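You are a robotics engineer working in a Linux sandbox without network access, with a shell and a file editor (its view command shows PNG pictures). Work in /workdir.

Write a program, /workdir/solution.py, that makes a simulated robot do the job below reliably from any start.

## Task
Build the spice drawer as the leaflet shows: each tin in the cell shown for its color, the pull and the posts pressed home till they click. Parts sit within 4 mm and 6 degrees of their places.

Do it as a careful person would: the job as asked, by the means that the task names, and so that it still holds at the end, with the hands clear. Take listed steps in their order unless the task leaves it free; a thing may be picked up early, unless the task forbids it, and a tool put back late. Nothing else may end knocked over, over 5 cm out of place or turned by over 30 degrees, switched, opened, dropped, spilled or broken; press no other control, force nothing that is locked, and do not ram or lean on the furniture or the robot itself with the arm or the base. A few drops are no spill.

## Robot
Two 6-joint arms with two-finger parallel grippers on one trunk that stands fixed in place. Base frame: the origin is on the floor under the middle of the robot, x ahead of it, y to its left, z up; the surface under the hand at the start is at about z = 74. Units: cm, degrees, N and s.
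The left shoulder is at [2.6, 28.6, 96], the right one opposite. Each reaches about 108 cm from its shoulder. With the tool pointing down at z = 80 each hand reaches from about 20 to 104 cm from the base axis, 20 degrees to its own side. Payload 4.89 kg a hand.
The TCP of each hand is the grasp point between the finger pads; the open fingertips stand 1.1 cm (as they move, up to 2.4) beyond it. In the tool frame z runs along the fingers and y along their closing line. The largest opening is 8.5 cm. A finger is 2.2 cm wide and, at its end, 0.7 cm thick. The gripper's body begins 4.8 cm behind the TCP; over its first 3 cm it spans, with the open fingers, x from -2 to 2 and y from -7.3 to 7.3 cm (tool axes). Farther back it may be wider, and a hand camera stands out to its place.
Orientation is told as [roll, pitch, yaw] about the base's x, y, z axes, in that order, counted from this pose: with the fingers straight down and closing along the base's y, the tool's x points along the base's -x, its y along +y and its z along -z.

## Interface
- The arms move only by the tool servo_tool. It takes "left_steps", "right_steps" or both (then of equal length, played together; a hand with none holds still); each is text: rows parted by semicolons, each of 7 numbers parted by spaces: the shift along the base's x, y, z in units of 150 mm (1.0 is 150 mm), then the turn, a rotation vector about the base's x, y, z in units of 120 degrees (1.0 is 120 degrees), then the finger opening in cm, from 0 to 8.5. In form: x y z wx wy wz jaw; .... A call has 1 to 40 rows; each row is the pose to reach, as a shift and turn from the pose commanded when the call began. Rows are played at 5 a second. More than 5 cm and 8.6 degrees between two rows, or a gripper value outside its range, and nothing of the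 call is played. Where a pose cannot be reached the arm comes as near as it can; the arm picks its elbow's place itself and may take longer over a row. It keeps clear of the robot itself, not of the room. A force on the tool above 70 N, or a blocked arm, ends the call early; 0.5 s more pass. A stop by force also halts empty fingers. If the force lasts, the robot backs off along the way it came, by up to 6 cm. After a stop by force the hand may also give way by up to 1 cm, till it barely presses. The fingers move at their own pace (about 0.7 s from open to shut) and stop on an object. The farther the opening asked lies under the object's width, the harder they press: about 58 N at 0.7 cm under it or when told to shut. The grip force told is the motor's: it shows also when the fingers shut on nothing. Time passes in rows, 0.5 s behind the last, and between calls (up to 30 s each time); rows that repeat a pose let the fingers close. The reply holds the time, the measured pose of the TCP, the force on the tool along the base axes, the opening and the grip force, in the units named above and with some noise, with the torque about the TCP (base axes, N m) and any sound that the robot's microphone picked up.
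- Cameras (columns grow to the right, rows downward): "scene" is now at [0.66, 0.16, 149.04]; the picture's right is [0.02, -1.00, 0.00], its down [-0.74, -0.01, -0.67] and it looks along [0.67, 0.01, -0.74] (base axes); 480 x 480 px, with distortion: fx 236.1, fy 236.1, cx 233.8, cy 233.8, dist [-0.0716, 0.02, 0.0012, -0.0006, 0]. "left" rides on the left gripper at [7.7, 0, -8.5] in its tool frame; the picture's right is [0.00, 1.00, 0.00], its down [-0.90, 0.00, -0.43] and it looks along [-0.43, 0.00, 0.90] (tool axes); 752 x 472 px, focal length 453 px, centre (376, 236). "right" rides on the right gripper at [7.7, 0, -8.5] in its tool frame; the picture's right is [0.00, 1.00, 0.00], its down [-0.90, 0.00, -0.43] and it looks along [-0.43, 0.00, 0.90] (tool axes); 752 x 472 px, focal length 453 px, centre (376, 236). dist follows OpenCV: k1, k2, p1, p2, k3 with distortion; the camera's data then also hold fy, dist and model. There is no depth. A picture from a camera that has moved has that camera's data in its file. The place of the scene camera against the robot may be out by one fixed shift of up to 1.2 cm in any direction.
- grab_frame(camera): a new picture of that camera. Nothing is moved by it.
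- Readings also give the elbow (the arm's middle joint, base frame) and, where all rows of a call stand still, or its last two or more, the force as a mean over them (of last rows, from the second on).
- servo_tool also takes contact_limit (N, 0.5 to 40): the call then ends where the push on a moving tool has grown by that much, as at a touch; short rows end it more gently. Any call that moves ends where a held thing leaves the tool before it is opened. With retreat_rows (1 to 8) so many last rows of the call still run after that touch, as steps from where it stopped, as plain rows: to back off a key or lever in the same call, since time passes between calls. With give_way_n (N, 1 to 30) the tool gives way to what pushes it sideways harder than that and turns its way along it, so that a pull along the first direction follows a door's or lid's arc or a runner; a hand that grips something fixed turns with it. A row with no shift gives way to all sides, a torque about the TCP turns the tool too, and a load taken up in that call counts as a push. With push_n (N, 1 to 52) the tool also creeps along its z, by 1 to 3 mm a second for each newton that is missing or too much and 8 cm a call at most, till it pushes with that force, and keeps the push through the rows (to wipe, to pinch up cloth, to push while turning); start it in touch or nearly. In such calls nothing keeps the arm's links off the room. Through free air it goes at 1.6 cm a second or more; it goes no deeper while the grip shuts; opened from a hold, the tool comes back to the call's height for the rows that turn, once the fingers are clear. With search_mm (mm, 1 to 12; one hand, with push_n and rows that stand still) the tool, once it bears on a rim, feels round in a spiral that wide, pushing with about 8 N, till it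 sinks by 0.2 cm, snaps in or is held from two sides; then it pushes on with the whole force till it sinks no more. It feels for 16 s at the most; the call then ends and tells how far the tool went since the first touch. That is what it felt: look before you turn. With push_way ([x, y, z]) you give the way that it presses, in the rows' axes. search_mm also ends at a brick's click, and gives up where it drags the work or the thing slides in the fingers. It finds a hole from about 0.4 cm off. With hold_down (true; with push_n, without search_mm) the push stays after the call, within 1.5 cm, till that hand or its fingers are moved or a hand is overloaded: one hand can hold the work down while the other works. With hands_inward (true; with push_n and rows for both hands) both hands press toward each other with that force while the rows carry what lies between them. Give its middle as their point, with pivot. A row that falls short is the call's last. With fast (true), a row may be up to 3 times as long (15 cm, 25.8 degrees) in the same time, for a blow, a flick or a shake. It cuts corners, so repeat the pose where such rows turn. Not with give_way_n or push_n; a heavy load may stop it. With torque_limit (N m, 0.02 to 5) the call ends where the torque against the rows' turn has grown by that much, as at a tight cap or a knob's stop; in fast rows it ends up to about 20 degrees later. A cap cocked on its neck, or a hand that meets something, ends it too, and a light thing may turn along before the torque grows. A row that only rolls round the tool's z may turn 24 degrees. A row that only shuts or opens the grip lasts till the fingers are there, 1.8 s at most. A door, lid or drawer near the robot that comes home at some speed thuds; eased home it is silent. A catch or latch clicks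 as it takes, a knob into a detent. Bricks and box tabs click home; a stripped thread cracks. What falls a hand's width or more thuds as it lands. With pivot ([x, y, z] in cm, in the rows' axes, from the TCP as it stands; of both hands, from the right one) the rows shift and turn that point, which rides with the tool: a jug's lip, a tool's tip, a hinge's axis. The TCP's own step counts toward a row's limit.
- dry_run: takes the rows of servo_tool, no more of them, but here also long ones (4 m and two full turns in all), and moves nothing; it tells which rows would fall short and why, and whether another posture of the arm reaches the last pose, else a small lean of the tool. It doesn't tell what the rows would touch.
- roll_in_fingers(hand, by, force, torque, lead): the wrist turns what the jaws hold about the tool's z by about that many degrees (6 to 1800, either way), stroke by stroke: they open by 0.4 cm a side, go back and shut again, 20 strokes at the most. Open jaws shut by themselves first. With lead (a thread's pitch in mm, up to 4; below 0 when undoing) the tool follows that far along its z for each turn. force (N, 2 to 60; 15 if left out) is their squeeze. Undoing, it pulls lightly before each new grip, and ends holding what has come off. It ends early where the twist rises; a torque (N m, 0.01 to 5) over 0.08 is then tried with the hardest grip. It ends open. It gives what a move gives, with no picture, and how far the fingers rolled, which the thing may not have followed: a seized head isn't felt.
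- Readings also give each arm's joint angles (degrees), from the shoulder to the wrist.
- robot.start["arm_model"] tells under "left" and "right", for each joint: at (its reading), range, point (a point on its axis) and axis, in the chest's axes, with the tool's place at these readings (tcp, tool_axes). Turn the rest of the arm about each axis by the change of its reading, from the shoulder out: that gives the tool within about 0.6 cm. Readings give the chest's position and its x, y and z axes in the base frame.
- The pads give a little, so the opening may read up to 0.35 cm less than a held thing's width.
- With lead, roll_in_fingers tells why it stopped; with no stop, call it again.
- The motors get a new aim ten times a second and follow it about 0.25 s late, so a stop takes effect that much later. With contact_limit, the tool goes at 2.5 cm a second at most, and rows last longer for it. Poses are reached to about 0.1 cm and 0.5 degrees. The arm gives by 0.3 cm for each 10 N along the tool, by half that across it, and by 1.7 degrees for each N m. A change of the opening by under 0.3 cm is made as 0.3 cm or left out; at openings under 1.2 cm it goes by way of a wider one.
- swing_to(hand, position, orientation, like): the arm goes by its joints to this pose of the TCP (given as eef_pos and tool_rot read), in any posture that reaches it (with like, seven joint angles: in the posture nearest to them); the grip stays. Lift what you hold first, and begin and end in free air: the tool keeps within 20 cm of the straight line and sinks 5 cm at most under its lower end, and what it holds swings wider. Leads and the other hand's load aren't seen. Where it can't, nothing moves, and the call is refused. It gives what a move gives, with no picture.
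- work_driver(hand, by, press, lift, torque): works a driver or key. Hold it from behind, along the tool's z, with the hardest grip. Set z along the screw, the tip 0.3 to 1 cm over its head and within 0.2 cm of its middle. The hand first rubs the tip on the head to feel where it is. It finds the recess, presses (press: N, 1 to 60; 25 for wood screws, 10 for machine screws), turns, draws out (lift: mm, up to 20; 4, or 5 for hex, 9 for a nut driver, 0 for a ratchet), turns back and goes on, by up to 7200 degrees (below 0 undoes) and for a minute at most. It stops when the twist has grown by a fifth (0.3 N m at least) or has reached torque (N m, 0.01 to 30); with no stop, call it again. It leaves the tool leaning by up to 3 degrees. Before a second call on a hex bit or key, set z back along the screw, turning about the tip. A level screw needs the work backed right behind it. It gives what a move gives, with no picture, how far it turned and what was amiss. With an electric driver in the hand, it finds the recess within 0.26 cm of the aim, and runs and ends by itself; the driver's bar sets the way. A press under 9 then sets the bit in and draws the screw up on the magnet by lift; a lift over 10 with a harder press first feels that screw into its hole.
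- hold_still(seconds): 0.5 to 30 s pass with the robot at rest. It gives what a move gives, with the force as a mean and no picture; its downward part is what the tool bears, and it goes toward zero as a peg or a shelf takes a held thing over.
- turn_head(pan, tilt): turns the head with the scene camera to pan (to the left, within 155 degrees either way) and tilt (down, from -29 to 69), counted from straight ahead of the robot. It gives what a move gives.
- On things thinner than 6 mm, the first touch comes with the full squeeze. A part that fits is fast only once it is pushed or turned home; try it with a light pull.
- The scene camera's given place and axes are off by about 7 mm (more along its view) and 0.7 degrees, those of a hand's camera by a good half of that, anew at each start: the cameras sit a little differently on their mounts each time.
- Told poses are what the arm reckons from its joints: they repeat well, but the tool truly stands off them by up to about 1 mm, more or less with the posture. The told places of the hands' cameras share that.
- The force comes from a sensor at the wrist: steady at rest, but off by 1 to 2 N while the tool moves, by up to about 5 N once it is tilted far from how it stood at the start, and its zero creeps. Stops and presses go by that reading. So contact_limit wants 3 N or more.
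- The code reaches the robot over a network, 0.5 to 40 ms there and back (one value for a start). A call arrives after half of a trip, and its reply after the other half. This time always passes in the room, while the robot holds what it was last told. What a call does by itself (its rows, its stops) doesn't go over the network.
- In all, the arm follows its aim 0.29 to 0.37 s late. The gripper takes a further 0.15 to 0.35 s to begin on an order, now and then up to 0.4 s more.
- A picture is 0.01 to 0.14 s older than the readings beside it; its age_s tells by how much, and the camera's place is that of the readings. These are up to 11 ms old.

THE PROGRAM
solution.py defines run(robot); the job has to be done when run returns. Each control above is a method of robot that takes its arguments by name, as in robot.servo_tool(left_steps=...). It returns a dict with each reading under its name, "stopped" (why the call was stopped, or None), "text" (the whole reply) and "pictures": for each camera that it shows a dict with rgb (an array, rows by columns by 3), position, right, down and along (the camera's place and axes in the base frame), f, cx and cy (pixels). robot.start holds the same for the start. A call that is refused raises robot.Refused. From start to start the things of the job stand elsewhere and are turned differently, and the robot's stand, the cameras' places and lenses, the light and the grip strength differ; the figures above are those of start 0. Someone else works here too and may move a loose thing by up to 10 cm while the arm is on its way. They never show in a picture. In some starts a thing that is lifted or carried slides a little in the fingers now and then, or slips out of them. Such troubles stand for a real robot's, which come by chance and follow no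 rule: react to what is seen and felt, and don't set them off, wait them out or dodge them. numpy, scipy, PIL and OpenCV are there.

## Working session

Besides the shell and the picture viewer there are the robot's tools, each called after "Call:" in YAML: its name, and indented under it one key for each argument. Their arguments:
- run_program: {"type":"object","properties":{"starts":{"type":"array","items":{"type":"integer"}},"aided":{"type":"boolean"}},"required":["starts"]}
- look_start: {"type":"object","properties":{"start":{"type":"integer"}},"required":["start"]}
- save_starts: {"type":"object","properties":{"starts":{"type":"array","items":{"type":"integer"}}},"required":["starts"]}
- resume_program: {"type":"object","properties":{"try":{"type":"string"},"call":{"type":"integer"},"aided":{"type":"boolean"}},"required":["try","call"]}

Start 0 reads:
t: 0.0
left_eef_pos: [61.32, 14.08, 105.71]
left_tool_rot: [-0.1, -0.1, 0.0]
left_contact_force: [0.0, 0.0, 0.0]
left_wrist_torque: [0.0, 0.0, 0.0]
left_gripper_width: 8.53
left_gripper_force: 0.1
left_joint angles: [14.3, 16.2, 0.0, 83.9, 100.2, 89.9, 14.2]
left_elbow: [17.29, 38.39, 136.79]
right_eef_pos: [54.37, -32.4, 104.2]
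right_tool_rot: [0.2, -0.1, 0.1]
right_contact_force: [0.0, 0.0, 0.0]
right_wrist_torque: [0.0, 0.0, 0.0]
right_gripper_width: 8.53
right_gripper_force: 0.1
right_joint angles: [-4.6, -0.6, 0.0, 105.5, 104.9, 89.8, -4.7]
right_elbow: [5.59, -41.3, 138.5]
chest position: [-0.0, -0.0, 96.0]
chest axes: [[1.0, 0.0, 0.0], [0.0, 1.0, 0.0], [0.0, 0.0, 1.0]]
head pan, tilt: [1.0, 47.7]
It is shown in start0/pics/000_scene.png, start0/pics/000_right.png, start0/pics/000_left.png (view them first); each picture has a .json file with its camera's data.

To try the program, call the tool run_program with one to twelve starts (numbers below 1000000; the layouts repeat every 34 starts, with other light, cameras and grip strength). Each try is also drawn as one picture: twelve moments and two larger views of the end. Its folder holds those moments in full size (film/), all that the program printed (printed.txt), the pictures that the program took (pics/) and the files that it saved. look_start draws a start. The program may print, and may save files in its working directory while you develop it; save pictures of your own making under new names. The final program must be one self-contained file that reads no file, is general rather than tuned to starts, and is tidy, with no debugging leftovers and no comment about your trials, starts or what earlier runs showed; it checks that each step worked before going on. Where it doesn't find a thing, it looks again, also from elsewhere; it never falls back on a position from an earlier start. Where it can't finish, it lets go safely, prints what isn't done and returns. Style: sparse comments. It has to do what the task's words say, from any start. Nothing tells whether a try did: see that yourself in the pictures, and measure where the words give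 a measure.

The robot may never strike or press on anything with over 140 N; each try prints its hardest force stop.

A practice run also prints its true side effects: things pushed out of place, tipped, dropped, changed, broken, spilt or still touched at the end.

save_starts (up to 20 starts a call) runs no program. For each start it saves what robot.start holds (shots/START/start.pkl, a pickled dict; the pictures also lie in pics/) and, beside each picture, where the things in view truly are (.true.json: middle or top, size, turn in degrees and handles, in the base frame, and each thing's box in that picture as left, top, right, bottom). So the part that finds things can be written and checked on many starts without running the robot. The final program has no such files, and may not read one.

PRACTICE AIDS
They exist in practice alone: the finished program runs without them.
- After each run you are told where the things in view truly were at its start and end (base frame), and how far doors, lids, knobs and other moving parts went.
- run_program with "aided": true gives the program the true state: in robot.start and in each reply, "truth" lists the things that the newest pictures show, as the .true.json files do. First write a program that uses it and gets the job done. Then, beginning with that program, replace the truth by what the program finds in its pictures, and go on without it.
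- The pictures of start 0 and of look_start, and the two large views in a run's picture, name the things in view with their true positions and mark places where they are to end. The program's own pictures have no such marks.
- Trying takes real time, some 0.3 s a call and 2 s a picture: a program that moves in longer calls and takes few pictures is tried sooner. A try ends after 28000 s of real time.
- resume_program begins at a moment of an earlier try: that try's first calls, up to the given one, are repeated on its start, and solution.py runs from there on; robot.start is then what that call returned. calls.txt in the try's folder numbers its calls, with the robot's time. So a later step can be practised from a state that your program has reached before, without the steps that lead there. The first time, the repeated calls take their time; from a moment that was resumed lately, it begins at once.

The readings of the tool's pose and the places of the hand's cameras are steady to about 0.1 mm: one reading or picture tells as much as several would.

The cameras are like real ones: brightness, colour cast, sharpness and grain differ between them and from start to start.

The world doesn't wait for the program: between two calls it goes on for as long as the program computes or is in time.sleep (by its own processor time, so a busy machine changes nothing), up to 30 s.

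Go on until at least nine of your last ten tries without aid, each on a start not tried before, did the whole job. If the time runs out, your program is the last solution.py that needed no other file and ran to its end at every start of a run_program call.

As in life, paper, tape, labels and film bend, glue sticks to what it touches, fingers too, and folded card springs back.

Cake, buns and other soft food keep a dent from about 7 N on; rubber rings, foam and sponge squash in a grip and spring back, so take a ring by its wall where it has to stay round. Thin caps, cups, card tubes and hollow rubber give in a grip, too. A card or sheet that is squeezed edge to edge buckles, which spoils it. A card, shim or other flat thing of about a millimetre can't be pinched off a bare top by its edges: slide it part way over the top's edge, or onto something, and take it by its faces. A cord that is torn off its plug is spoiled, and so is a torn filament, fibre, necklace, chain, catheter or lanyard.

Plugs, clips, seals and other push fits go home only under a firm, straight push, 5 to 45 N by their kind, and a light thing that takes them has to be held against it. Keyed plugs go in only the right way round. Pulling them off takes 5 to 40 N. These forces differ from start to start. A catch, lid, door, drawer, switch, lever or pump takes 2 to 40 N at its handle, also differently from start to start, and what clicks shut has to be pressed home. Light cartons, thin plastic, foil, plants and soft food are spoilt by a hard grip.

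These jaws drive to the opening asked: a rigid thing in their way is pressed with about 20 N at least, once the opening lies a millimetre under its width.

```bash
cd /workdir; ls -laR . | head -50; cat start0/pics/*.json
```

```text
.:
total 16
drwxr-xr-x  4 agent agent 4096 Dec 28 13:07 .
drwxr-xr-x 22 root  root  4096 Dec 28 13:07 ..
drwxr-xr-x  2 agent agent 4096 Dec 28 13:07 pics
drwxr-xr-x  3 agent agent 4096 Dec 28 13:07 start0

./pics:
total 8
drwxr-xr-x 2 agent agent 4096 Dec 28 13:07 .
drwxr-xr-x 4 agent agent 4096 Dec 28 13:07 ..

./start0:
total 12
drwxr-xr-x 3 agent agent 4096 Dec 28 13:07 .
drwxr-xr-x 4 agent agent 4096 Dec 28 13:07 ..
drwxr-xr-x 2 agent agent 4096 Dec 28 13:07 pics

./start0/pics:
total 1164
drwxr-xr-x 2 agent agent   4096 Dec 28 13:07 .
drwxr-xr-x 3 agent agent   4096 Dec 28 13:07 ..
-rw-r--r-- 1 agent agent    194 Jan  1  1970 000_left.json
-rw-r--r-- 1 agent agent 510905 Jan  1  1970 000_left.png
-rw-r--r-- 1 agent agent    193 Jan  1  1970 000_right.json
-rw-r--r-- 1 agent agent 359107 Jan  1  1970 000_right.png
-rw-r--r-- 1 agent agent    269 Jan  1  1970 000_scene.json
-rw-r--r-- 1 agent agent 295746 Jan  1  1970 000_scene.png
{"position": [53.75, 14.01, 114.02], "right": [0.0005, 1.0, -0.0019], "down": [0.9027, 0.0004, 0.4303], "along": [0.4303, -0.0018, -0.9027], "f": 452.7, "cx": 376.0, "cy": 236.0, "age_s": 0.033}{"position": [46.7, -32.28, 112.68], "right": [-0.0012, 1.0, 0.003], "down": [0.9026, -0.0003, 0.4306], "along": [0.4306, 0.0033, -0.9026], "f": 452.7, "cx": 376.0, "cy": 236.0, "age_s": 0.039}{"position": [0.66, 0.16, 149.04], "right": [0.0179, -0.9998, 0.0], "down": [-0.739, -0.0132, -0.6735], "along": [0.6734, 0.012, -0.7392], "f": 236.1, "cx": 233.8, "cy": 233.8, "fy": 236.1, "dist": [-0.0716, 0.02, 0.0012, -0.0006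, 0], "model": "radial", "age_s": 0.033}
```

View /workdir/start0/pics/000_scene.png

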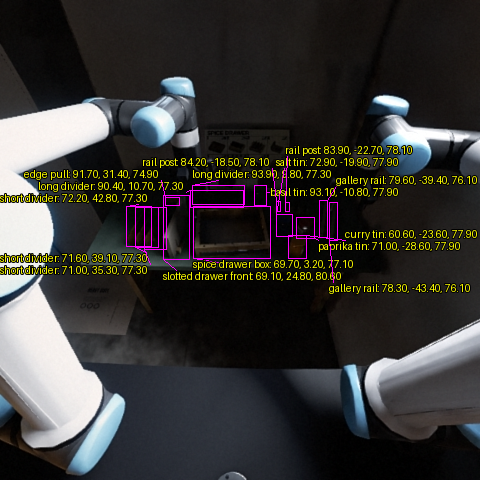

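View /workdir/start0/pics/000_right.png

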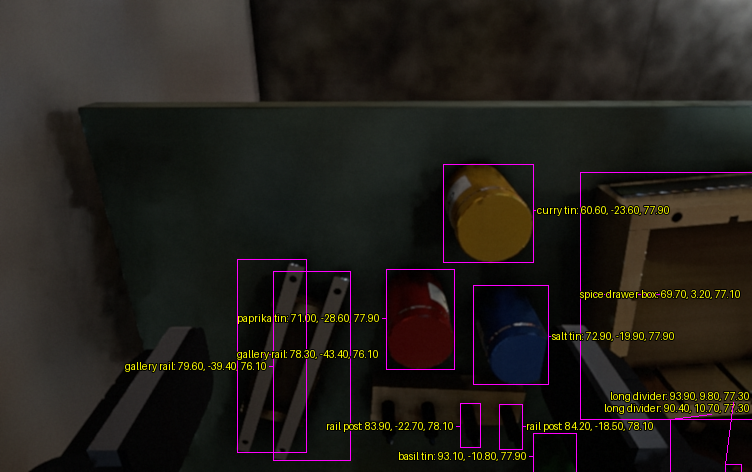

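View /workdir/start0/pics/000_left.png

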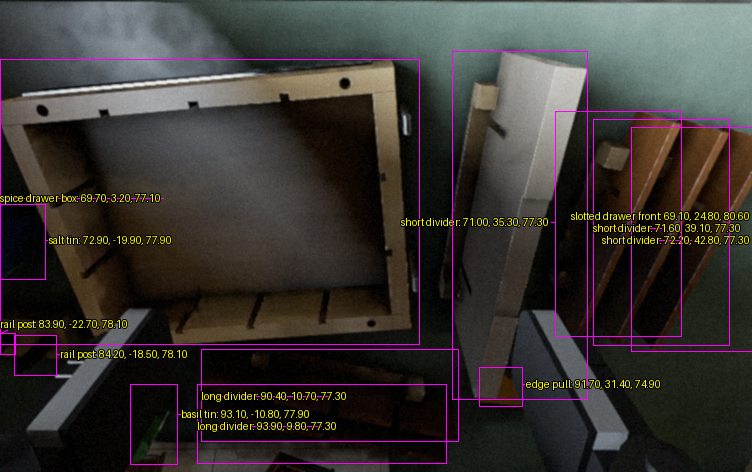

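Call:
save_starts:
  starts: [0,1,2,3,4,5,6,7,8,9,10,11,12,13,14,15,16,17,18,19]

```text
shots/0: start.pkl, pics/000_scene.true.json, pics/000_right.true.json, pics/000_left.true.json
shots/1: start.pkl, pics/000_scene.true.json, pics/000_right.true.json, pics/000_left.true.json
shots/2: start.pkl, pics/000_scene.true.json, pics/000_right.true.json, pics/000_left.true.json
shots/3: start.pkl, pics/000_scene.true.json, pics/000_right.true.json, pics/000_left.true.json
shots/4: start.pkl, pics/000_scene.true.json, pics/000_right.true.json, pics/000_left.true.json
shots/5: start.pkl, pics/000_scene.true.json, pics/000_right.true.json, pics/000_left.true.json
shots/6: start.pkl, pics/000_scene.true.json, pics/000_right.true.json, pics/000_left.true.json
shots/7: start.pkl, pics/000_scene.true.json, pics/000_right.true.json, pics/000_left.true.json
shots/8: start.pkl, pics/000_scene.true.json, pics/000_right.true.json, pics/000_left.true.json
shots/9: start.pkl, pics/000_scene.true.json, pics/000_right.true.json, pics/000_left.true.json
shots/10: start.pkl, pics/000_scene.true.json, pics/000_right.true.json, pics/000_left.true.json
shots/11: start.pkl, pics/000_scene.true.json, pics/000_right.true.json, pics/000_left.true.json
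shots/12: start.pkl, pics/000_scene.true.json, pics/000_right.true.json, pics/000_left.true.json
shots/13: start.pkl, pics/000_scene.true.json, pics/000_right.true.json, pics/000_left.true.json
shots/14: start.pkl, pics/000_scene.true.json, pics/000_right.true.json, pics/000_left.true.json
shots/15: start.pkl, pics/000_scene.true.json, pics/000_right.true.json, pics/000_left.true.json
shots/16: start.pkl, pics/000_scene.true.json, pics/000_right.true.json, pics/000_left.true.json
shots/17: start.pkl, pics/000_scene.true.json, pics/000_right.true.json, pics/000_left.true.json
shots/18: start.pkl, pics/000_scene.true.json, pics/000_right.true.json, pics/000_left.true.json
shots/19: start.pkl, pics/000_scene.true.json, pics/000_right.true.json, pics/000_left.true.json
```

```bash
cd /workdir; nproc; free -g; python3 -c "import cv2, numpy, scipy; print(cv2.__version__, numpy.__version__, scipy.__version__)"; pip list 2>/dev/null; python3 --version
```

```text
2
               total        used        free      shared  buff/cache   available
Mem:               3           0           3           0           0           3
Swap:              0           0           0
4.12.0 2.3.5 1.16.1
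Python 3.13.15
```

```bash
cd /workdir; ls -R shots/0; cat shots/0/pics/000_scene.true.json; echo; python3 -c "
import pickle
d=pickle.load(open('shots/0/start.pkl','rb'))
for k,v in d.items():
    if k=='pictures':
        for c,p in v.items(): print(c,{a:(b if a!='rgb' else b.shape) for a,b in p.items()})
    else: print(k,v)
"
```

```text
shots/0:
pics
start.pkl

shots/0/pics:
000_left.json
000_left.png
000_left.true.json
000_right.json
000_right.png
000_right.true.json
000_scene.json
000_scene.png
000_scene.true.json
{"time_s": 0.0, "things": [{"name": "spice drawer box", "centre": [69.7, 3.2, 77.1], "size": [30.0, 23.0, 6.2], "yaw": -85.0, "tilt": 0, "foot_top_z": [74.0, 80.2], "box": [193, 206, 270, 258]}, {"name": "long divider", "centre": [90.4, 10.7, 77.3], "size": [26.7, 0.6, 5.4], "yaw": -105.0, "tilt": 0, "foot_top_z": [74.6, 80.0], "box": [190, 190, 243, 207]}, {"name": "long divider", "centre": [93.9, 9.8, 77.3], "size": [26.7, 0.6, 5.4], "yaw": -105.0, "tilt": 0, "foot_top_z": [74.6, 80.0], "box": [192, 185, 244, 204]}, {"name": "short divider", "centre": [72.2, 42.8, 77.3], "size": [20.1, 0.6, 5.4], "yaw": -10.0, "tilt": 0, "foot_top_z": [74.6, 80.0], "box": [126, 206, 151, 246]}, {"name": "short divider", "centre": [71.6, 39.1, 77.3], "size": [20.1, 0.6, 5.4], "yaw": -10.0, "tilt": 0, "foot_top_z": [74.6, 80.0], "box": [135, 207, 158, 247]}, {"name": "short divider", "centre": [71.0, 35.3, 77.3], "size": [20.1, 0.6, 5.4], "yaw": -10.0, "tilt": 0, "foot_top_z": [74.6, 80.0], "box": [144, 207, 166, 249]}, {"name": "slotted drawer front", "centre": [69.1, 24.8, 80.6], "size": [1.8, 25.0, 12.0], "yaw": -95.0, "tilt": 0, "foot_top_z": [74.6, 86.6], "box": [163, 195, 189, 259]}, {"name": "paprika tin", "centre": [71.0, -28.6, 77.9], "size": [5.6, 5.6, 7.8],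 "yaw": 178.0, "tilt": 0, "foot_top_z": [74.0, 81.8], "box": [296, 217, 314, 238]}, {"name": "basil tin", "centre": [93.1, -10.8, 77.9], "size": [5.6, 5.6, 7.8], "yaw": 94.0, "tilt": 0, "foot_top_z": [74.0, 81.8], "box": [254, 185, 266, 205]}, {"name": "curry tin", "centre": [60.6, -23.6, 77.9], "size": [5.6, 5.6, 7.8], "yaw": 10.0, "tilt": 0, "foot_top_z": [74.0, 81.8], "box": [288, 235, 306, 258]}, {"name": "salt tin", "centre": [72.9, -19.9, 77.9], "size": [5.6, 5.6, 7.8], "yaw": 60.0, "tilt": 0, "foot_top_z": [74.0, 81.8], "box": [276, 214, 292, 236]}, {"name": "gallery rail", "centre": [79.6, -39.4, 76.1], "size": [25.0, 1.4, 1.0], "yaw": -18.0, "tilt": 0, "foot_top_z": [75.6, 76.6], "box": [319, 200, 327, 237]}, {"name": "gallery rail", "centre": [78.3, -43.4, 76.1], "size": [25.0, 1.4, 1.0], "yaw": -18.0, "tilt": 0, "foot_top_z": [75.6, 76.6], "box": [329, 202, 337, 240]}, {"name": "edge pull", "centre": [91.7, 31.4, 74.9], "size": [3.8, 9.0, 1.9], "yaw": 173.0, "tilt": 0, "foot_top_z": [74.0, 75.9], "box": [165, 197, 179, 205]}, {"name": "rail post", "centre": [84.2, -18.5, 78.1], "size": [1.4, 1.4, 6.2], "yaw": -93.0, "tilt": 0, "foot_top_z": [75.0, 81.2], "box": [276, 201, 280, 211]}, {"name": "rail post", "centre": [83.9, -22.7, 78.1], "size": [1.4, 1.4, 6.2], "yaw": -93.0, "tilt": 0, "foot_top_z": [75.0, 81.2], "box": [285, 202, 289, 211]}]}
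stopped None
text t: 0.0
left_eef_pos: [61.32, 14.08, 105.71]
left_tool_rot: [-0.1, -0.1, 0.0]
left_contact_force: [0.0, 0.0, 0.0]
left_wrist_torque: [0.0, 0.0, 0.0]
left_gripper_width: 8.53
left_gripper_force: 0.1
left_joint angles: [14.3, 16.2, 0.0, 83.9, 100.2, 89.9, 14.2]
left_elbow: [17.29, 38.39, 136.79]
right_eef_pos: [54.37, -32.4, 104.2]
right_tool_rot: [0.2, -0.1, 0.1]
right_contact_force: [0.0, 0.0, 0.0]
right_wrist_torque: [0.0, 0.0, 0.0]
right_gripper_width: 8.53
right_gripper_force: 0.1
right_joint angles: [-4.6, -0.6, 0.0, 105.5, 104.9, 89.8, -4.7]
right_elbow: [5.59, -41.3, 138.5]
chest position: [-0.0, -0.0, 96.0]
chest axes: [[1.0, 0.0, 0.0], [0.0, 1.0, 0.0], [0.0, 0.0, 1.0]]
head pan, tilt: [1.0, 47.7]
t 0.0
left_eef_pos [61.32, 14.08, 105.71]
left_tool_rot [-0.1, -0.1, 0.0]
left_contact_force [0.0, 0.0, 0.0]
left_wrist_torque [0.0, 0.0, 0.0]
left_gripper_width 8.53
left_gripper_force 0.1
left_joint angles [14.3, 16.2, 0.0, 83.9, 100.2, 89.9, 14.2]
left_elbow [17.29, 38.39, 136.79]
right_eef_pos [54.37, -32.4, 104.2]
right_tool_rot [0.2, -0.1, 0.1]
right_contact_force [0.0, 0.0, 0.0]
right_wrist_torque [0.0, 0.0, 0.0]
right_gripper_width 8.53
right_gripper_force 0.1
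right_joint angles [-4.6, -0.6, 0.0, 105.5, 104.9, 89.8, -4.7]
right_elbow [5.59, -41.3, 138.5]
chest position [-0.0, -0.0, 96.0]
chest axes [[1.0, 0.0, 0.0], [0.0, 1.0, 0.0], [0.0, 0.0, 1.0]]
head pan, tilt [1.0, 47.7]
scene {'position': array([  0.66,   0.16, 149.04]), 'right': array([ 0.0179, -0.9998,  0.    ]), 'down': array([-0.739 , -0.0132, -0.6735]), 'along': array([ 0.6734,  0.012 , -0.7392]), 'f': 236.1, 'cx': 233.8, 'cy': 233.8, 'fy': 236.1, 'dist': array([-0.0716,  0.02  ,  0.0012, -0.0006,  0.    ]), 'model': 'radial', 'age_s': 0.033, 'rgb': (480, 480, 3)}
right {'position': array([ 46.7 , -32.28, 112.68]), 'right': array([-0.0012,  1.    ,  0.003 ]), 'down': array([ 9.026e-01, -3.000e-04,  4.306e-01]), 'along': array([ 0.4306,  0.0033, -0.9026]), 'f': 452.7, 'cx': 376.0, 'cy': 236.0, 'age_s': 0.039, 'rgb': (472, 752, 3)}
left {'position': array([ 53.75,  14.01, 114.02]), 'right': array([ 5.0e-04,  1.0e+00, -1.9e-03]), 'down': array([9.027e-01, 4.000e-04, 4.303e-01]), 'along': array([ 0.4303, -0.0018, -0.9027]), 'f': 452.7, 'cx': 376.0, 'cy': 236.0, 'age_s': 0.033, 'rgb': (472, 752, 3)}
arm_model {'left': {'at': [14.25, 16.22, 0.0, 83.93, 100.22, 89.93, 14.22], 'range': [[-170.0, 170.0], [-95.0, 112.0], [0.0, 0.0], [2.0, 164.0], [-66.0, 273.0], [-170.0, 170.0], [-175.0, 175.0]], 'point': [[6.0, 42.0, 0.0], [2.6, 28.62, 0.0], [2.6, 28.62, 0.0], [17.34, 38.4, 40.81], [54.73, 28.9, 33.9], [51.61, 16.59, 33.9], [61.31, 14.11, 23.91]], 'axis': [[0.0, 0.0, -1.0], [0.2462, 0.9692, 0.0], [0.0, 0.0, 0.0], [0.2462, 0.9692, 0.0], [-0.2462, -0.9692, 0.0], [0.9692, -0.2462, 0.0012], [-0.0009, 0.0015, 1.0]], 'slides': [False, False, False, False, False, False, False], 'tcp': [61.32, 14.09, 9.71], 'tool_axes': [[-1.0, 0.0007, -0.0009], [0.0007, 1.0, -0.0015], [0.0009, -0.0015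, -1.0]]}, 'right': {'at': [-4.63, -0.64, 0.0, 105.54, 104.94, 89.79, -4.69], 'range': [[-170.0, 170.0], [-95.0, 112.0], [0.0, 0.0], [2.0, 164.0], [-66.0, 273.0], [-170.0, 170.0], [-175.0, 175.0]], 'point': [[6.0, -42.0, 0.0], [7.12, -28.25, 0.0], [7.12, -28.25, 0.0], [5.59, -41.26, 42.5], [43.34, -44.32, 32.42], [44.37, -31.67, 32.42], [54.35, -32.44, 22.42]], 'axis': [[0.0, 0.0, 1.0], [0.0808, 0.9967, 0.0], [0.0, 0.0, 0.0], [0.0808, 0.9967, 0.0], [-0.0808, -0.9967, 0.0], [-0.9967, 0.0808, -0.0007], [0.001, 0.0036, -1.0]], 'slides': [False, False, False, False, False, False, False], 'tcp': [54.36, -32.39, 8.22], 'tool_axes': [[-1.0, -0.001, -0.001], [-0.001, 1.0, 0.0036], [0.001, 0.0036, -1.0]]}}
```

View /workdir/shots/0/pics/000_scene.png

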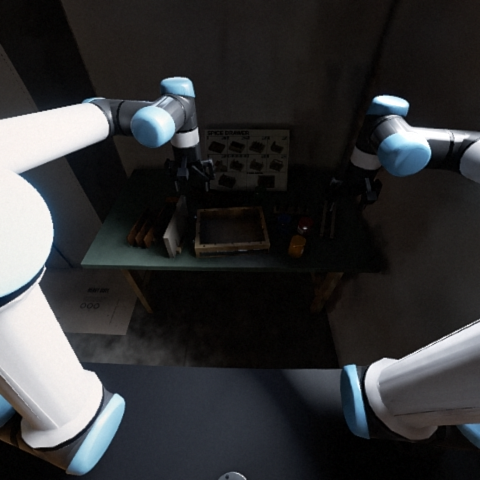

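```bash
cd /workdir; mkdir -p tmp; cat > tools_montage.py <<'E'
import cv2, numpy as np, sys
ims=[]
for s in range(0,12):
    im=cv2.imread(f'shots/{s}/pics/000_scene.png')[90:310,70:410]
    im=cv2.resize(im,None,fx=1.5,fy=1.5,interpolation=cv2.INTER_CUBIC)
    im=(255*(im/255.)**0.6).astype(np.uint8)
    cv2.putText(im,str(s),(5,20),0,0.7,(0,255,255),2)
    ims.append(im)
cv2.imwrite('tmp/m.png',np.vstack([np.hstack(ims[i:i+3]) for i in range(0,12,3)]))
E
python3 tools_montage.py
python3 - <<'E'
import json
for s in range(20):
    T={}
    print('---',s)
    seen=set()
    for c in ['scene','left','right']:
        for t in json.load(open(f'/workdir/shots/{s}/pics/000_{c}.true.json'))['things']:
            k=(t['name'],tuple(t['centre']))
            if k in seen: continue
            seen.add(k)
            if s<4 or t['name'] in('spice drawer box',) : print(t['name'],t['centre'],t['size'],t['yaw'],t['tilt'],{k:v for k,v in t.items() if k not in('name','centre','size','yaw','tilt','box','foot_top_z')})
E
```

```text
--- 0
spice drawer box [69.7, 3.2, 77.1] [30.0, 23.0, 6.2] -85.0 0 {}
long divider [90.4, 10.7, 77.3] [26.7, 0.6, 5.4] -105.0 0 {}
long divider [93.9, 9.8, 77.3] [26.7, 0.6, 5.4] -105.0 0 {}
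short divider [72.2, 42.8, 77.3] [20.1, 0.6, 5.4] -10.0 0 {}
short divider [71.6, 39.1, 77.3] [20.1, 0.6, 5.4] -10.0 0 {}
short divider [71.0, 35.3, 77.3] [20.1, 0.6, 5.4] -10.0 0 {}
slotted drawer front [69.1, 24.8, 80.6] [1.8, 25.0, 12.0] -95.0 0 {}
paprika tin [71.0, -28.6, 77.9] [5.6, 5.6, 7.8] 178.0 0 {}
basil tin [93.1, -10.8, 77.9] [5.6, 5.6, 7.8] 94.0 0 {}
curry tin [60.6, -23.6, 77.9] [5.6, 5.6, 7.8] 10.0 0 {}
salt tin [72.9, -19.9, 77.9] [5.6, 5.6, 7.8] 60.0 0 {}
gallery rail [79.6, -39.4, 76.1] [25.0, 1.4, 1.0] -18.0 0 {}
gallery rail [78.3, -43.4, 76.1] [25.0, 1.4, 1.0] -18.0 0 {}
edge pull [91.7, 31.4, 74.9] [3.8, 9.0, 1.9] 173.0 0 {}
rail post [84.2, -18.5, 78.1] [1.4, 1.4, 6.2] -93.0 0 {}
rail post [83.9, -22.7, 78.1] [1.4, 1.4, 6.2] -93.0 0 {}
--- 1
spice drawer box [68.6, 4.3, 77.1] [30.0, 23.0, 6.2] 82.0 0 {}
long divider [86.9, 2.0, 77.3] [26.7, 0.6, 5.4] -96.0 0 {}
long divider [90.4, 1.6, 77.3] [26.7, 0.6, 5.4] -96.0 0 {}
short divider [77.9, 42.9, 77.3] [20.1, 0.6, 5.4] -26.0 0 {}
short divider [76.2, 39.5, 77.3] [20.1, 0.6, 5.4] -26.0 0 {}
short divider [74.6, 36.1, 77.3] [20.1, 0.6, 5.4] -26.0 0 {}
slotted drawer front [71.7, 26.4, 80.6] [1.8, 25.0, 12.0] -92.0 0 {}
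paprika tin [60.7, -28.5, 77.9] [5.6, 5.6, 7.8] 178.0 0 {}
basil tin [94.4, -28.2, 77.9] [5.6, 5.6, 7.8] 8.0 0 {}
curry tin [62.1, -18.6, 77.9] [5.6, 5.6, 7.8] -36.0 0 {}
salt tin [72.2, -27.2, 77.9] [5.6, 5.6, 7.8] -84.0 0 {}
gallery rail [80.5, -40.0, 76.1] [25.0, 1.4, 1.0] 18.0 0 {}
gallery rail [81.8, -44.0, 76.1] [25.0, 1.4, 1.0] 18.0 0 {}
edge pull [93.0, 45.5, 74.9] [3.8, 9.0, 1.9] -30.0 0 {}
rail post [81.2, -18.6, 78.1] [1.4, 1.4, 6.2] -81.0 0 {}
rail post [81.9, -22.7, 78.1] [1.4, 1.4, 6.2] -81.0 0 {}
--- 2
spice drawer box [72.9, 4.7, 77.1] [30.0, 23.0, 6.2] -95.0 0 {}
long divider [90.6, 1.2, 77.3] [26.7, 0.6, 5.4] -86.0 0 {}
long divider [94.2, 1.4, 77.3] [26.7, 0.6, 5.4] -86.0 0 {}
short divider [72.9, 40.5, 77.3] [20.1, 0.6, 5.4] -5.0 0 {}
short divider [72.6, 36.8, 77.3] [20.1, 0.6, 5.4] -5.0 0 {}
short divider [72.3, 33.0, 77.3] [20.1, 0.6, 5.4] -5.0 0 {}
slotted drawer front [75.4, 25.2, 80.6] [1.8, 25.0, 12.0] -88.0 0 {}
paprika tin [65.9, -19.2, 77.9] [5.6, 5.6, 7.8] 6.0 0 {}
basil tin [97.4, -23.6, 77.9] [5.6, 5.6, 7.8] -37.0 0 {}
curry tin [80.0, -49.3, 77.9] [5.6, 5.6, 7.8] 58.0 0 {}
salt tin [74.9, -18.2, 77.9] [5.6, 5.6, 7.8] 113.0 0 {}
gallery rail [70.8, -31.3, 76.1] [25.0, 1.4, 1.0] -15.0 0 {}
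gallery rail [69.7, -35.4, 76.1] [25.0, 1.4, 1.0] -15.0 0 {}
edge pull [93.7, 44.9, 74.9] [3.8, 9.0, 1.9] 9.0 0 {}
rail post [87.0, -21.6, 78.1] [1.4, 1.4, 6.2] -89.0 0 {}
rail post [87.1, -25.8, 78.1] [1.4, 1.4, 6.2] -89.0 0 {}
--- 3
spice drawer box [70.4, 0.9, 77.1] [30.0, 23.0, 6.2] -92.0 0 {}
long divider [89.5, -5.1, 77.3] [26.7, 0.6, 5.4] -86.0 0 {}
long divider [93.1, -4.9, 77.3] [26.7, 0.6, 5.4] -86.0 0 {}
short divider [69.0, 42.1, 77.3] [20.1, 0.6, 5.4] 20.0 0 {}
short divider [70.3, 38.5, 77.3] [20.1, 0.6, 5.4] 20.0 0 {}
short divider [71.7, 35.0, 77.3] [20.1, 0.6, 5.4] 20.0 0 {}
slotted drawer front [71.5, 22.3, 80.6] [1.8, 25.0, 12.0] -82.0 0 {}
paprika tin [95.5, -32.8, 77.9] [5.6, 5.6, 7.8] 144.0 0 {}
basil tin [71.1, -20.2, 77.9] [5.6, 5.6, 7.8] -100.0 0 {}
curry tin [84.7, -45.7, 77.9] [5.6, 5.6, 7.8] -22.0 0 {}
salt tin [69.6, -30.7, 77.9] [5.6, 5.6, 7.8] -72.0 0 {}
gallery rail [67.0, -38.5, 76.1] [25.0, 1.4, 1.0] -2.0 0 {}
gallery rail [66.8, -42.7, 76.1] [25.0, 1.4, 1.0] -2.0 0 {}
edge pull [93.0, 25.5, 74.9] [3.8, 9.0, 1.9] -176.0 0 {}
rail post [82.5, -19.9, 78.1] [1.4, 1.4, 6.2] -99.0 0 {}
rail post [81.8, -24.1, 78.1] [1.4, 1.4, 6.2] -99.0 0 {}
--- 4
spice drawer box [69.9, -3.7, 77.1] [30.0, 23.0, 6.2] -86.0 0 {}
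--- 5
spice drawer box [69.0, 4.3, 77.1] [30.0, 23.0, 6.2] -93.0 0 {}
--- 6
spice drawer box [68.1, 4.8, 77.1] [30.0, 23.0, 6.2] -91.0 0 {}
--- 7
spice drawer box [69.9, 5.2, 77.1] [30.0, 23.0, 6.2] -88.0 0 {}
--- 8
spice drawer box [69.6, 4.9, 77.1] [30.0, 23.0, 6.2] -88.0 0 {}
--- 9
spice drawer box [69.8, 4.7, 77.1] [30.0, 23.0, 6.2] -92.0 0 {}
--- 10
spice drawer box [67.2, 3.7, 77.1] [30.0, 23.0, 6.2] -94.0 0 {}
--- 11
spice drawer box [69.6, 4.9, 77.1] [30.0, 23.0, 6.2] -89.0 0 {}
--- 12
spice drawer box [69.9, 4.3, 77.1] [30.0, 23.0, 6.2] -90.0 0 {}
--- 13
spice drawer box [66.9, -2.3, 77.1] [30.0, 23.0, 6.2] -80.0 0 {}
--- 14
spice drawer box [70.3, -1.1, 77.1] [30.0, 23.0, 6.2] -83.0 0 {}
--- 15
spice drawer box [74.9, 5.6, 77.1] [30.0, 23.0, 6.2] -88.0 0 {}
--- 16
spice drawer box [72.0, 1.2, 77.1] [30.0, 23.0, 6.2] -91.0 0 {}
--- 17
spice drawer box [67.0, 1.5, 77.1] [30.0, 23.0, 6.2] -91.0 0 {}
--- 18
spice drawer box [73.0, -0.9, 77.1] [30.0, 23.0, 6.2] -92.0 0 {}
--- 19
spice drawer box [53.3, -42.9, 77.1] [30.0, 23.0, 6.2] -136.0 0 {}
```

View /workdir/tmp/m.png

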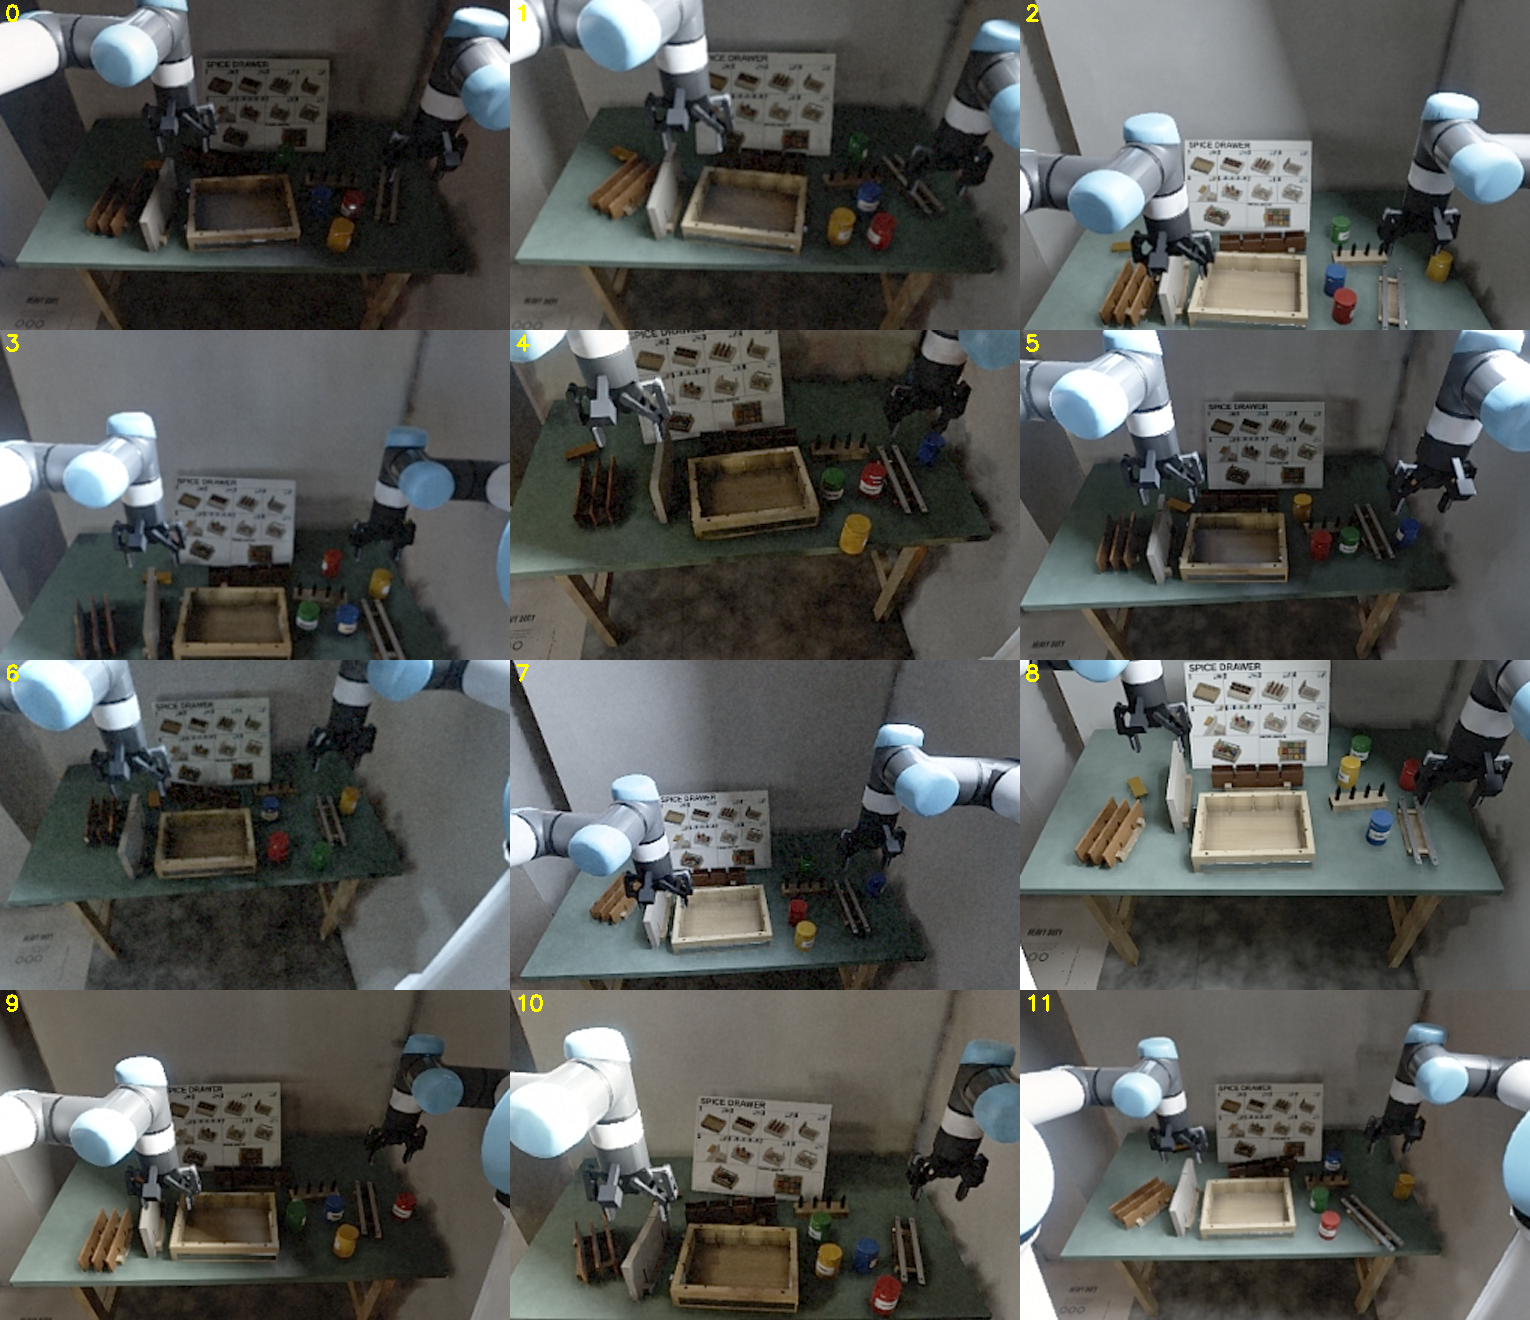

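Call:
save_starts:
  starts: [20,21,22,23,24,25,26,27,28,29,30,31,32,33]

```text
shots/20: start.pkl, pics/000_scene.true.json, pics/000_right.true.json, pics/000_left.true.json
shots/21: start.pkl, pics/000_scene.true.json, pics/000_right.true.json, pics/000_left.true.json
shots/22: start.pkl, pics/000_scene.true.json, pics/000_right.true.json, pics/000_left.true.json
shots/23: start.pkl, pics/000_scene.true.json, pics/000_right.true.json, pics/000_left.true.json
shots/24: start.pkl, pics/000_scene.true.json, pics/000_right.true.json, pics/000_left.true.json
shots/25: start.pkl, pics/000_scene.true.json, pics/000_right.true.json, pics/000_left.true.json
shots/26: start.pkl, pics/000_scene.true.json, pics/000_right.true.json, pics/000_left.true.json
shots/27: start.pkl, pics/000_scene.true.json, pics/000_right.true.json, pics/000_left.true.json
shots/28: start.pkl, pics/000_scene.true.json, pics/000_right.true.json, pics/000_left.true.json
shots/29: start.pkl, pics/000_scene.true.json, pics/000_right.true.json, pics/000_left.true.json
shots/30: start.pkl, pics/000_scene.true.json, pics/000_right.true.json, pics/000_left.true.json
shots/31: start.pkl, pics/000_scene.true.json, pics/000_right.true.json, pics/000_left.true.json
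shots/32: start.pkl, pics/000_scene.true.json, pics/000_right.true.json, pics/000_left.true.json
shots/33: start.pkl, pics/000_scene.true.json, pics/000_right.true.json, pics/000_left.true.json
```

```bash
cd /workdir; cat > tools_montage.py <<'E'
import cv2, numpy as np, sys
ims=[]
for s in range(12,34):
    im=cv2.imread(f'shots/{s}/pics/000_scene.png')[60:360,40:440]
    im=(255*(im/255.)**0.6).astype(np.uint8)
    cv2.putText(im,str(s),(5,20),0,0.7,(0,255,255),2)
    ims.append(im)
ims+= [ims[0]*0]*2
cv2.imwrite('tmp/m.png',np.vstack([np.hstack(ims[i:i+4]) for i in range(0,24,4)]))
E
python3 tools_montage.py
python3 - <<'E'
import json,pickle
import numpy as np
for s in range(34):
    seen={}
    for c in ['scene','left','right']:
        for t in json.load(open(f'/workdir/shots/{s}/pics/000_{c}.true.json'))['things']:
            k=(t['name'],tuple(t['centre']))
            seen[k]=t
    d=pickle.load(open(f'/workdir/shots/{s}/start.pkl','rb'))
    b=[t for t in seen.values() if 'box' in t['name']][0]
    f=[t for t in seen.values() if 'front' in t['name']]
    print(s,len(seen),b['centre'],b['yaw'],f and (f[0]['centre'],f[0]['yaw']),d['left_eef_pos'],d['left_tool_rot'],d['right_eef_pos'],d['head pan, tilt'],d['chest position'], set(t['name'] for t in seen.values())-{'spice drawer box','long divider','short divider','slotted drawer front','paprika tin','basil tin','curry tin','salt tin','gallery rail','edge pull','rail post'})
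E
```

```text
0 16 [69.7, 3.2, 77.1] -85.0 ([69.1, 24.8, 80.6], -95.0) [61.32, 14.08, 105.71] [-0.1, -0.1, 0.0] [54.37, -32.4, 104.2] [1.0, 47.7] [-0.0, -0.0, 96.0] set()
1 16 [68.6, 4.3, 77.1] 82.0 ([71.7, 26.4, 80.6], -92.0) [54.37, 13.65, 108.57] [0.0, 0.0, 0.0] [52.66, -32.0, 100.61] [2.0, 46.9] [0.0, -0.01, 96.0] set()
2 16 [72.9, 4.7, 77.1] -95.0 ([75.4, 25.2, 80.6], -88.0) [53.46, 16.93, 102.16] [0.0, 0.0, 0.0] [57.62, -28.01, 103.66] [-0.5, 35.8] [0.0, 0.0, 96.0] set()
3 16 [70.4, 0.9, 77.1] -92.0 ([71.5, 22.3, 80.6], -82.0) [62.47, 16.97, 105.05] [0.0, 0.0, 0.0] [68.56, -34.06, 101.05] [-1.9, 34.5] [-0.0, 0.0, 95.99] set()
4 16 [69.9, -3.7, 77.1] -86.0 ([76.3, 16.9, 80.6], -92.0) [53.67, 15.94, 108.31] [0.0, 0.1, -0.1] [59.68, -35.94, 101.38] [-5.6, 53.3] [0.01, 0.0, 95.98] set()
5 16 [69.0, 4.3, 77.1] -93.0 ([70.6, 25.4, 80.6], -88.0) [53.84, 15.57, 107.7] [0.0, 0.0, 0.0] [45.91, -32.25, 109.6] [-3.3, 46.0] [0.01, 0.01, 95.99] set()
6 16 [68.1, 4.8, 77.1] -91.0 ([69.5, 26.1, 80.6], -92.0) [53.75, 15.82, 108.23] [0.0, 0.0, -0.1] [59.9, -27.76, 108.08] [-5.8, 52.4] [0.01, -0.0, 96.0] set()
7 16 [69.9, 5.2, 77.1] -88.0 ([73.4, 25.3, 80.6], -88.0) [53.59, 16.43, 100.04] [0.0, 0.0, -0.1] [55.99, -30.28, 107.58] [-4.1, 38.9] [0.01, -0.01, 96.01] set()
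8 16 [69.6, 4.9, 77.1] -88.0 ([83.2, 25.4, 80.6], -85.0) [69.47, 23.28, 102.25] [0.0, 0.0, 0.0] [51.42, -31.6, 103.44] [0.5, 52.9] [0.01, -0.0, 96.01] set()
9 16 [69.8, 4.7, 77.1] -92.0 ([72.5, 26.0, 80.6], -85.0) [53.87, 15.56, 100.47] [0.0, 0.1, 0.0] [70.68, -38.37, 99.35] [-1.1, 43.3] [0.03, -0.01, 96.01] set()
10 16 [67.2, 3.7, 77.1] -94.0 ([70.2, 25.8, 80.6], -98.0) [52.55, 19.55, 106.75] [0.0, 0.0, -0.1] [62.33, -37.91, 102.94] [-0.4, 39.2] [-0.01, 0.01, 96.0] set()
11 16 [69.6, 4.9, 77.1] -89.0 ([72.2, 25.4, 80.6], -92.0) [66.16, 21.35, 100.67] [0.0, -0.1, -0.1] [65.27, -34.01, 103.74] [-1.4, 45.7] [0.02, 0.0, 96.01] set()
12 16 [69.9, 4.3, 77.1] -90.0 ([72.0, 26.6, 80.6], -84.0) [54.68, 12.38, 101.35] [0.0, 0.0, 0.0] [45.37, -32.9, 106.13] [-3.3, 42.0] [0.01, -0.01, 95.99] set()
13 16 [66.9, -2.3, 77.1] -80.0 ([68.5, 19.7, 80.6], -89.0) [65.34, 13.99, 100.73] [0.0, 0.0, 0.0] [60.77, -49.53, 105.04] [-8.0, 55.6] [-0.0, -0.0, 96.0] set()
14 16 [70.3, -1.1, 77.1] -83.0 ([72.1, 21.3, 80.6], -96.0) [54.92, 11.49, 101.34] [-0.1, -0.1, 0.0] [56.83, -43.49, 101.21] [-4.9, 52.2] [0.0, 0.0, 96.0] set()
15 16 [74.9, 5.6, 77.1] -88.0 ([77.5, 25.9, 80.6], -90.0) [60.43, 14.48, 104.39] [0.0, 0.0, 0.0] [53.34, -30.97, 101.84] [0.0, 45.8] [0.01, 0.01, 95.99] set()
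16 16 [72.0, 1.2, 77.1] -91.0 ([69.7, 21.1, 80.6], -87.0) [56.82, 17.74, 104.38] [0.0, 0.0, 0.0] [69.63, -34.34, 100.48] [-3.6, 46.8] [0.02, -0.0, 95.99] set()
17 16 [67.0, 1.5, 77.1] -91.0 ([67.6, 22.8, 80.6], -94.0) [59.85, 18.73, 101.84] [0.0, 0.0, 0.0] [45.79, -32.35, 108.86] [-2.3, 37.2] [0.0, -0.01, 96.0] set()
18 16 [73.0, -0.9, 77.1] -92.0 ([81.1, 19.8, 80.6], -85.0) [54.15, 14.51, 109.77] [0.0, 0.0, -0.1] [68.24, -35.47, 104.9] [-3.1, 32.8] [-0.01, 0.01, 96.02] set()
19 16 [53.3, -42.9, 77.1] -136.0 ([70.5, -27.3, 80.6], -125.0) [46.82, -7.54, 102.43] [0.0, 0.0, 0.0] [20.46, -79.09, 99.91] [-38.5, 46.7] [-0.01, 0.01, 96.01] set()
20 16 [72.0, -3.2, 77.1] -89.0 ([77.7, 19.7, 80.6], -98.0) [54.94, 11.24, 103.0] [0.0, 0.0, 0.0] [57.07, -42.63, 102.96] [-5.4, 54.4] [-0.0, -0.01, 95.99] set()
21 16 [68.4, 3.0, 77.1] 3.0 ([70.3, 21.1, 80.6], -97.0) [65.33, 21.56, 107.17] [0.0, 0.1, -0.1] [65.12, -31.99, 103.66] [-5.4, 52.4] [0.0, 0.02, 96.0] set()
22 16 [68.6, -1.0, 77.1] 97.0 ([72.3, 21.3, 80.6], -88.0) [53.31, 17.33, 102.86] [0.0, 0.0, -0.1] [61.02, -32.07, 107.92] [-1.5, 55.2] [0.02, 0.01, 95.99] set()
23 16 [76.1, 5.5, 77.1] -92.0 ([77.4, 26.2, 80.6], -85.0) [54.18, 14.36, 105.59] [0.0, 0.0, 0.0] [62.64, -37.4, 108.92] [-0.5, 51.3] [0.01, 0.0, 96.01] set()
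24 16 [68.8, -1.8, 77.1] 2.0 ([80.2, 26.8, 80.6], -87.0) [54.82, 11.88, 104.8] [0.0, 0.0, 0.0] [71.23, -32.21, 100.8] [-0.5, 45.6] [-0.02, 0.01, 95.99] set()
25 16 [69.9, 6.4, 77.1] -90.0 ([72.3, 25.9, 80.6], -88.0) [59.58, 9.81, 105.14] [0.0, 0.0, 0.0] [54.65, -36.59, 104.05] [-0.4, 48.9] [-0.02, -0.0, 96.03] set()
26 16 [76.4, 3.6, 77.1] -92.0 ([74.2, 23.3, 80.6], -90.0) [51.26, 22.65, 109.05] [0.0, 0.1, 0.0] [64.7, -33.93, 108.12] [2.5, 36.1] [0.0, -0.02, 95.99] set()
27 16 [71.9, 4.4, 77.1] 89.0 ([77.0, 25.8, 80.6], -88.0) [58.82, 26.37, 110.11] [0.0, -0.1, 0.1] [58.41, -29.61, 103.33] [0.8, 37.4] [0.01, -0.0, 96.0] set()
28 16 [72.4, -7.9, 77.1] -79.0 ([78.8, 14.7, 80.6], -91.0) [59.98, 5.75, 104.02] [0.0, 0.0, 0.0] [63.16, -38.28, 101.42] [-8.6, 35.5] [-0.01, 0.01, 95.99] set()
29 16 [72.4, -1.5, 77.1] -94.0 ([82.3, 20.5, 80.6], -99.0) [57.03, 17.98, 101.74] [-0.1, 0.0, 0.0] [62.47, -32.15, 104.41] [1.4, 41.3] [0.01, 0.0, 95.99] set()
30 16 [71.9, -1.3, 77.1] -89.0 ([68.7, 21.4, 80.6], -92.0) [58.39, 14.83, 110.27] [0.0, 0.0, -0.1] [52.92, -37.51, 109.0] [0.6, 47.5] [-0.0, -0.02, 95.99] set()
31 16 [75.7, 5.3, 77.1] -85.0 ([77.6, 27.0, 80.6], -91.0) [62.48, 16.39, 106.49] [-0.1, 0.0, 0.0] [51.77, -30.23, 104.92] [0.7, 45.6] [0.0, 0.0, 96.0] set()
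32 16 [68.6, 4.9, 77.1] -90.0 ([74.0, 27.2, 80.6], -90.0) [55.93, 20.97, 108.35] [0.0, 0.0, 0.0] [55.91, -32.34, 108.37] [1.7, 52.9] [0.03, -0.01, 96.0] set()
33 16 [75.8, -5.2, 77.1] 86.0 ([81.1, 15.5, 80.6], -90.0) [65.12, 18.46, 106.61] [0.0, 0.0, 0.0] [58.05, -37.96, 104.59] [-10.9, 42.3] [-0.0, 0.01, 96.01] set()
```

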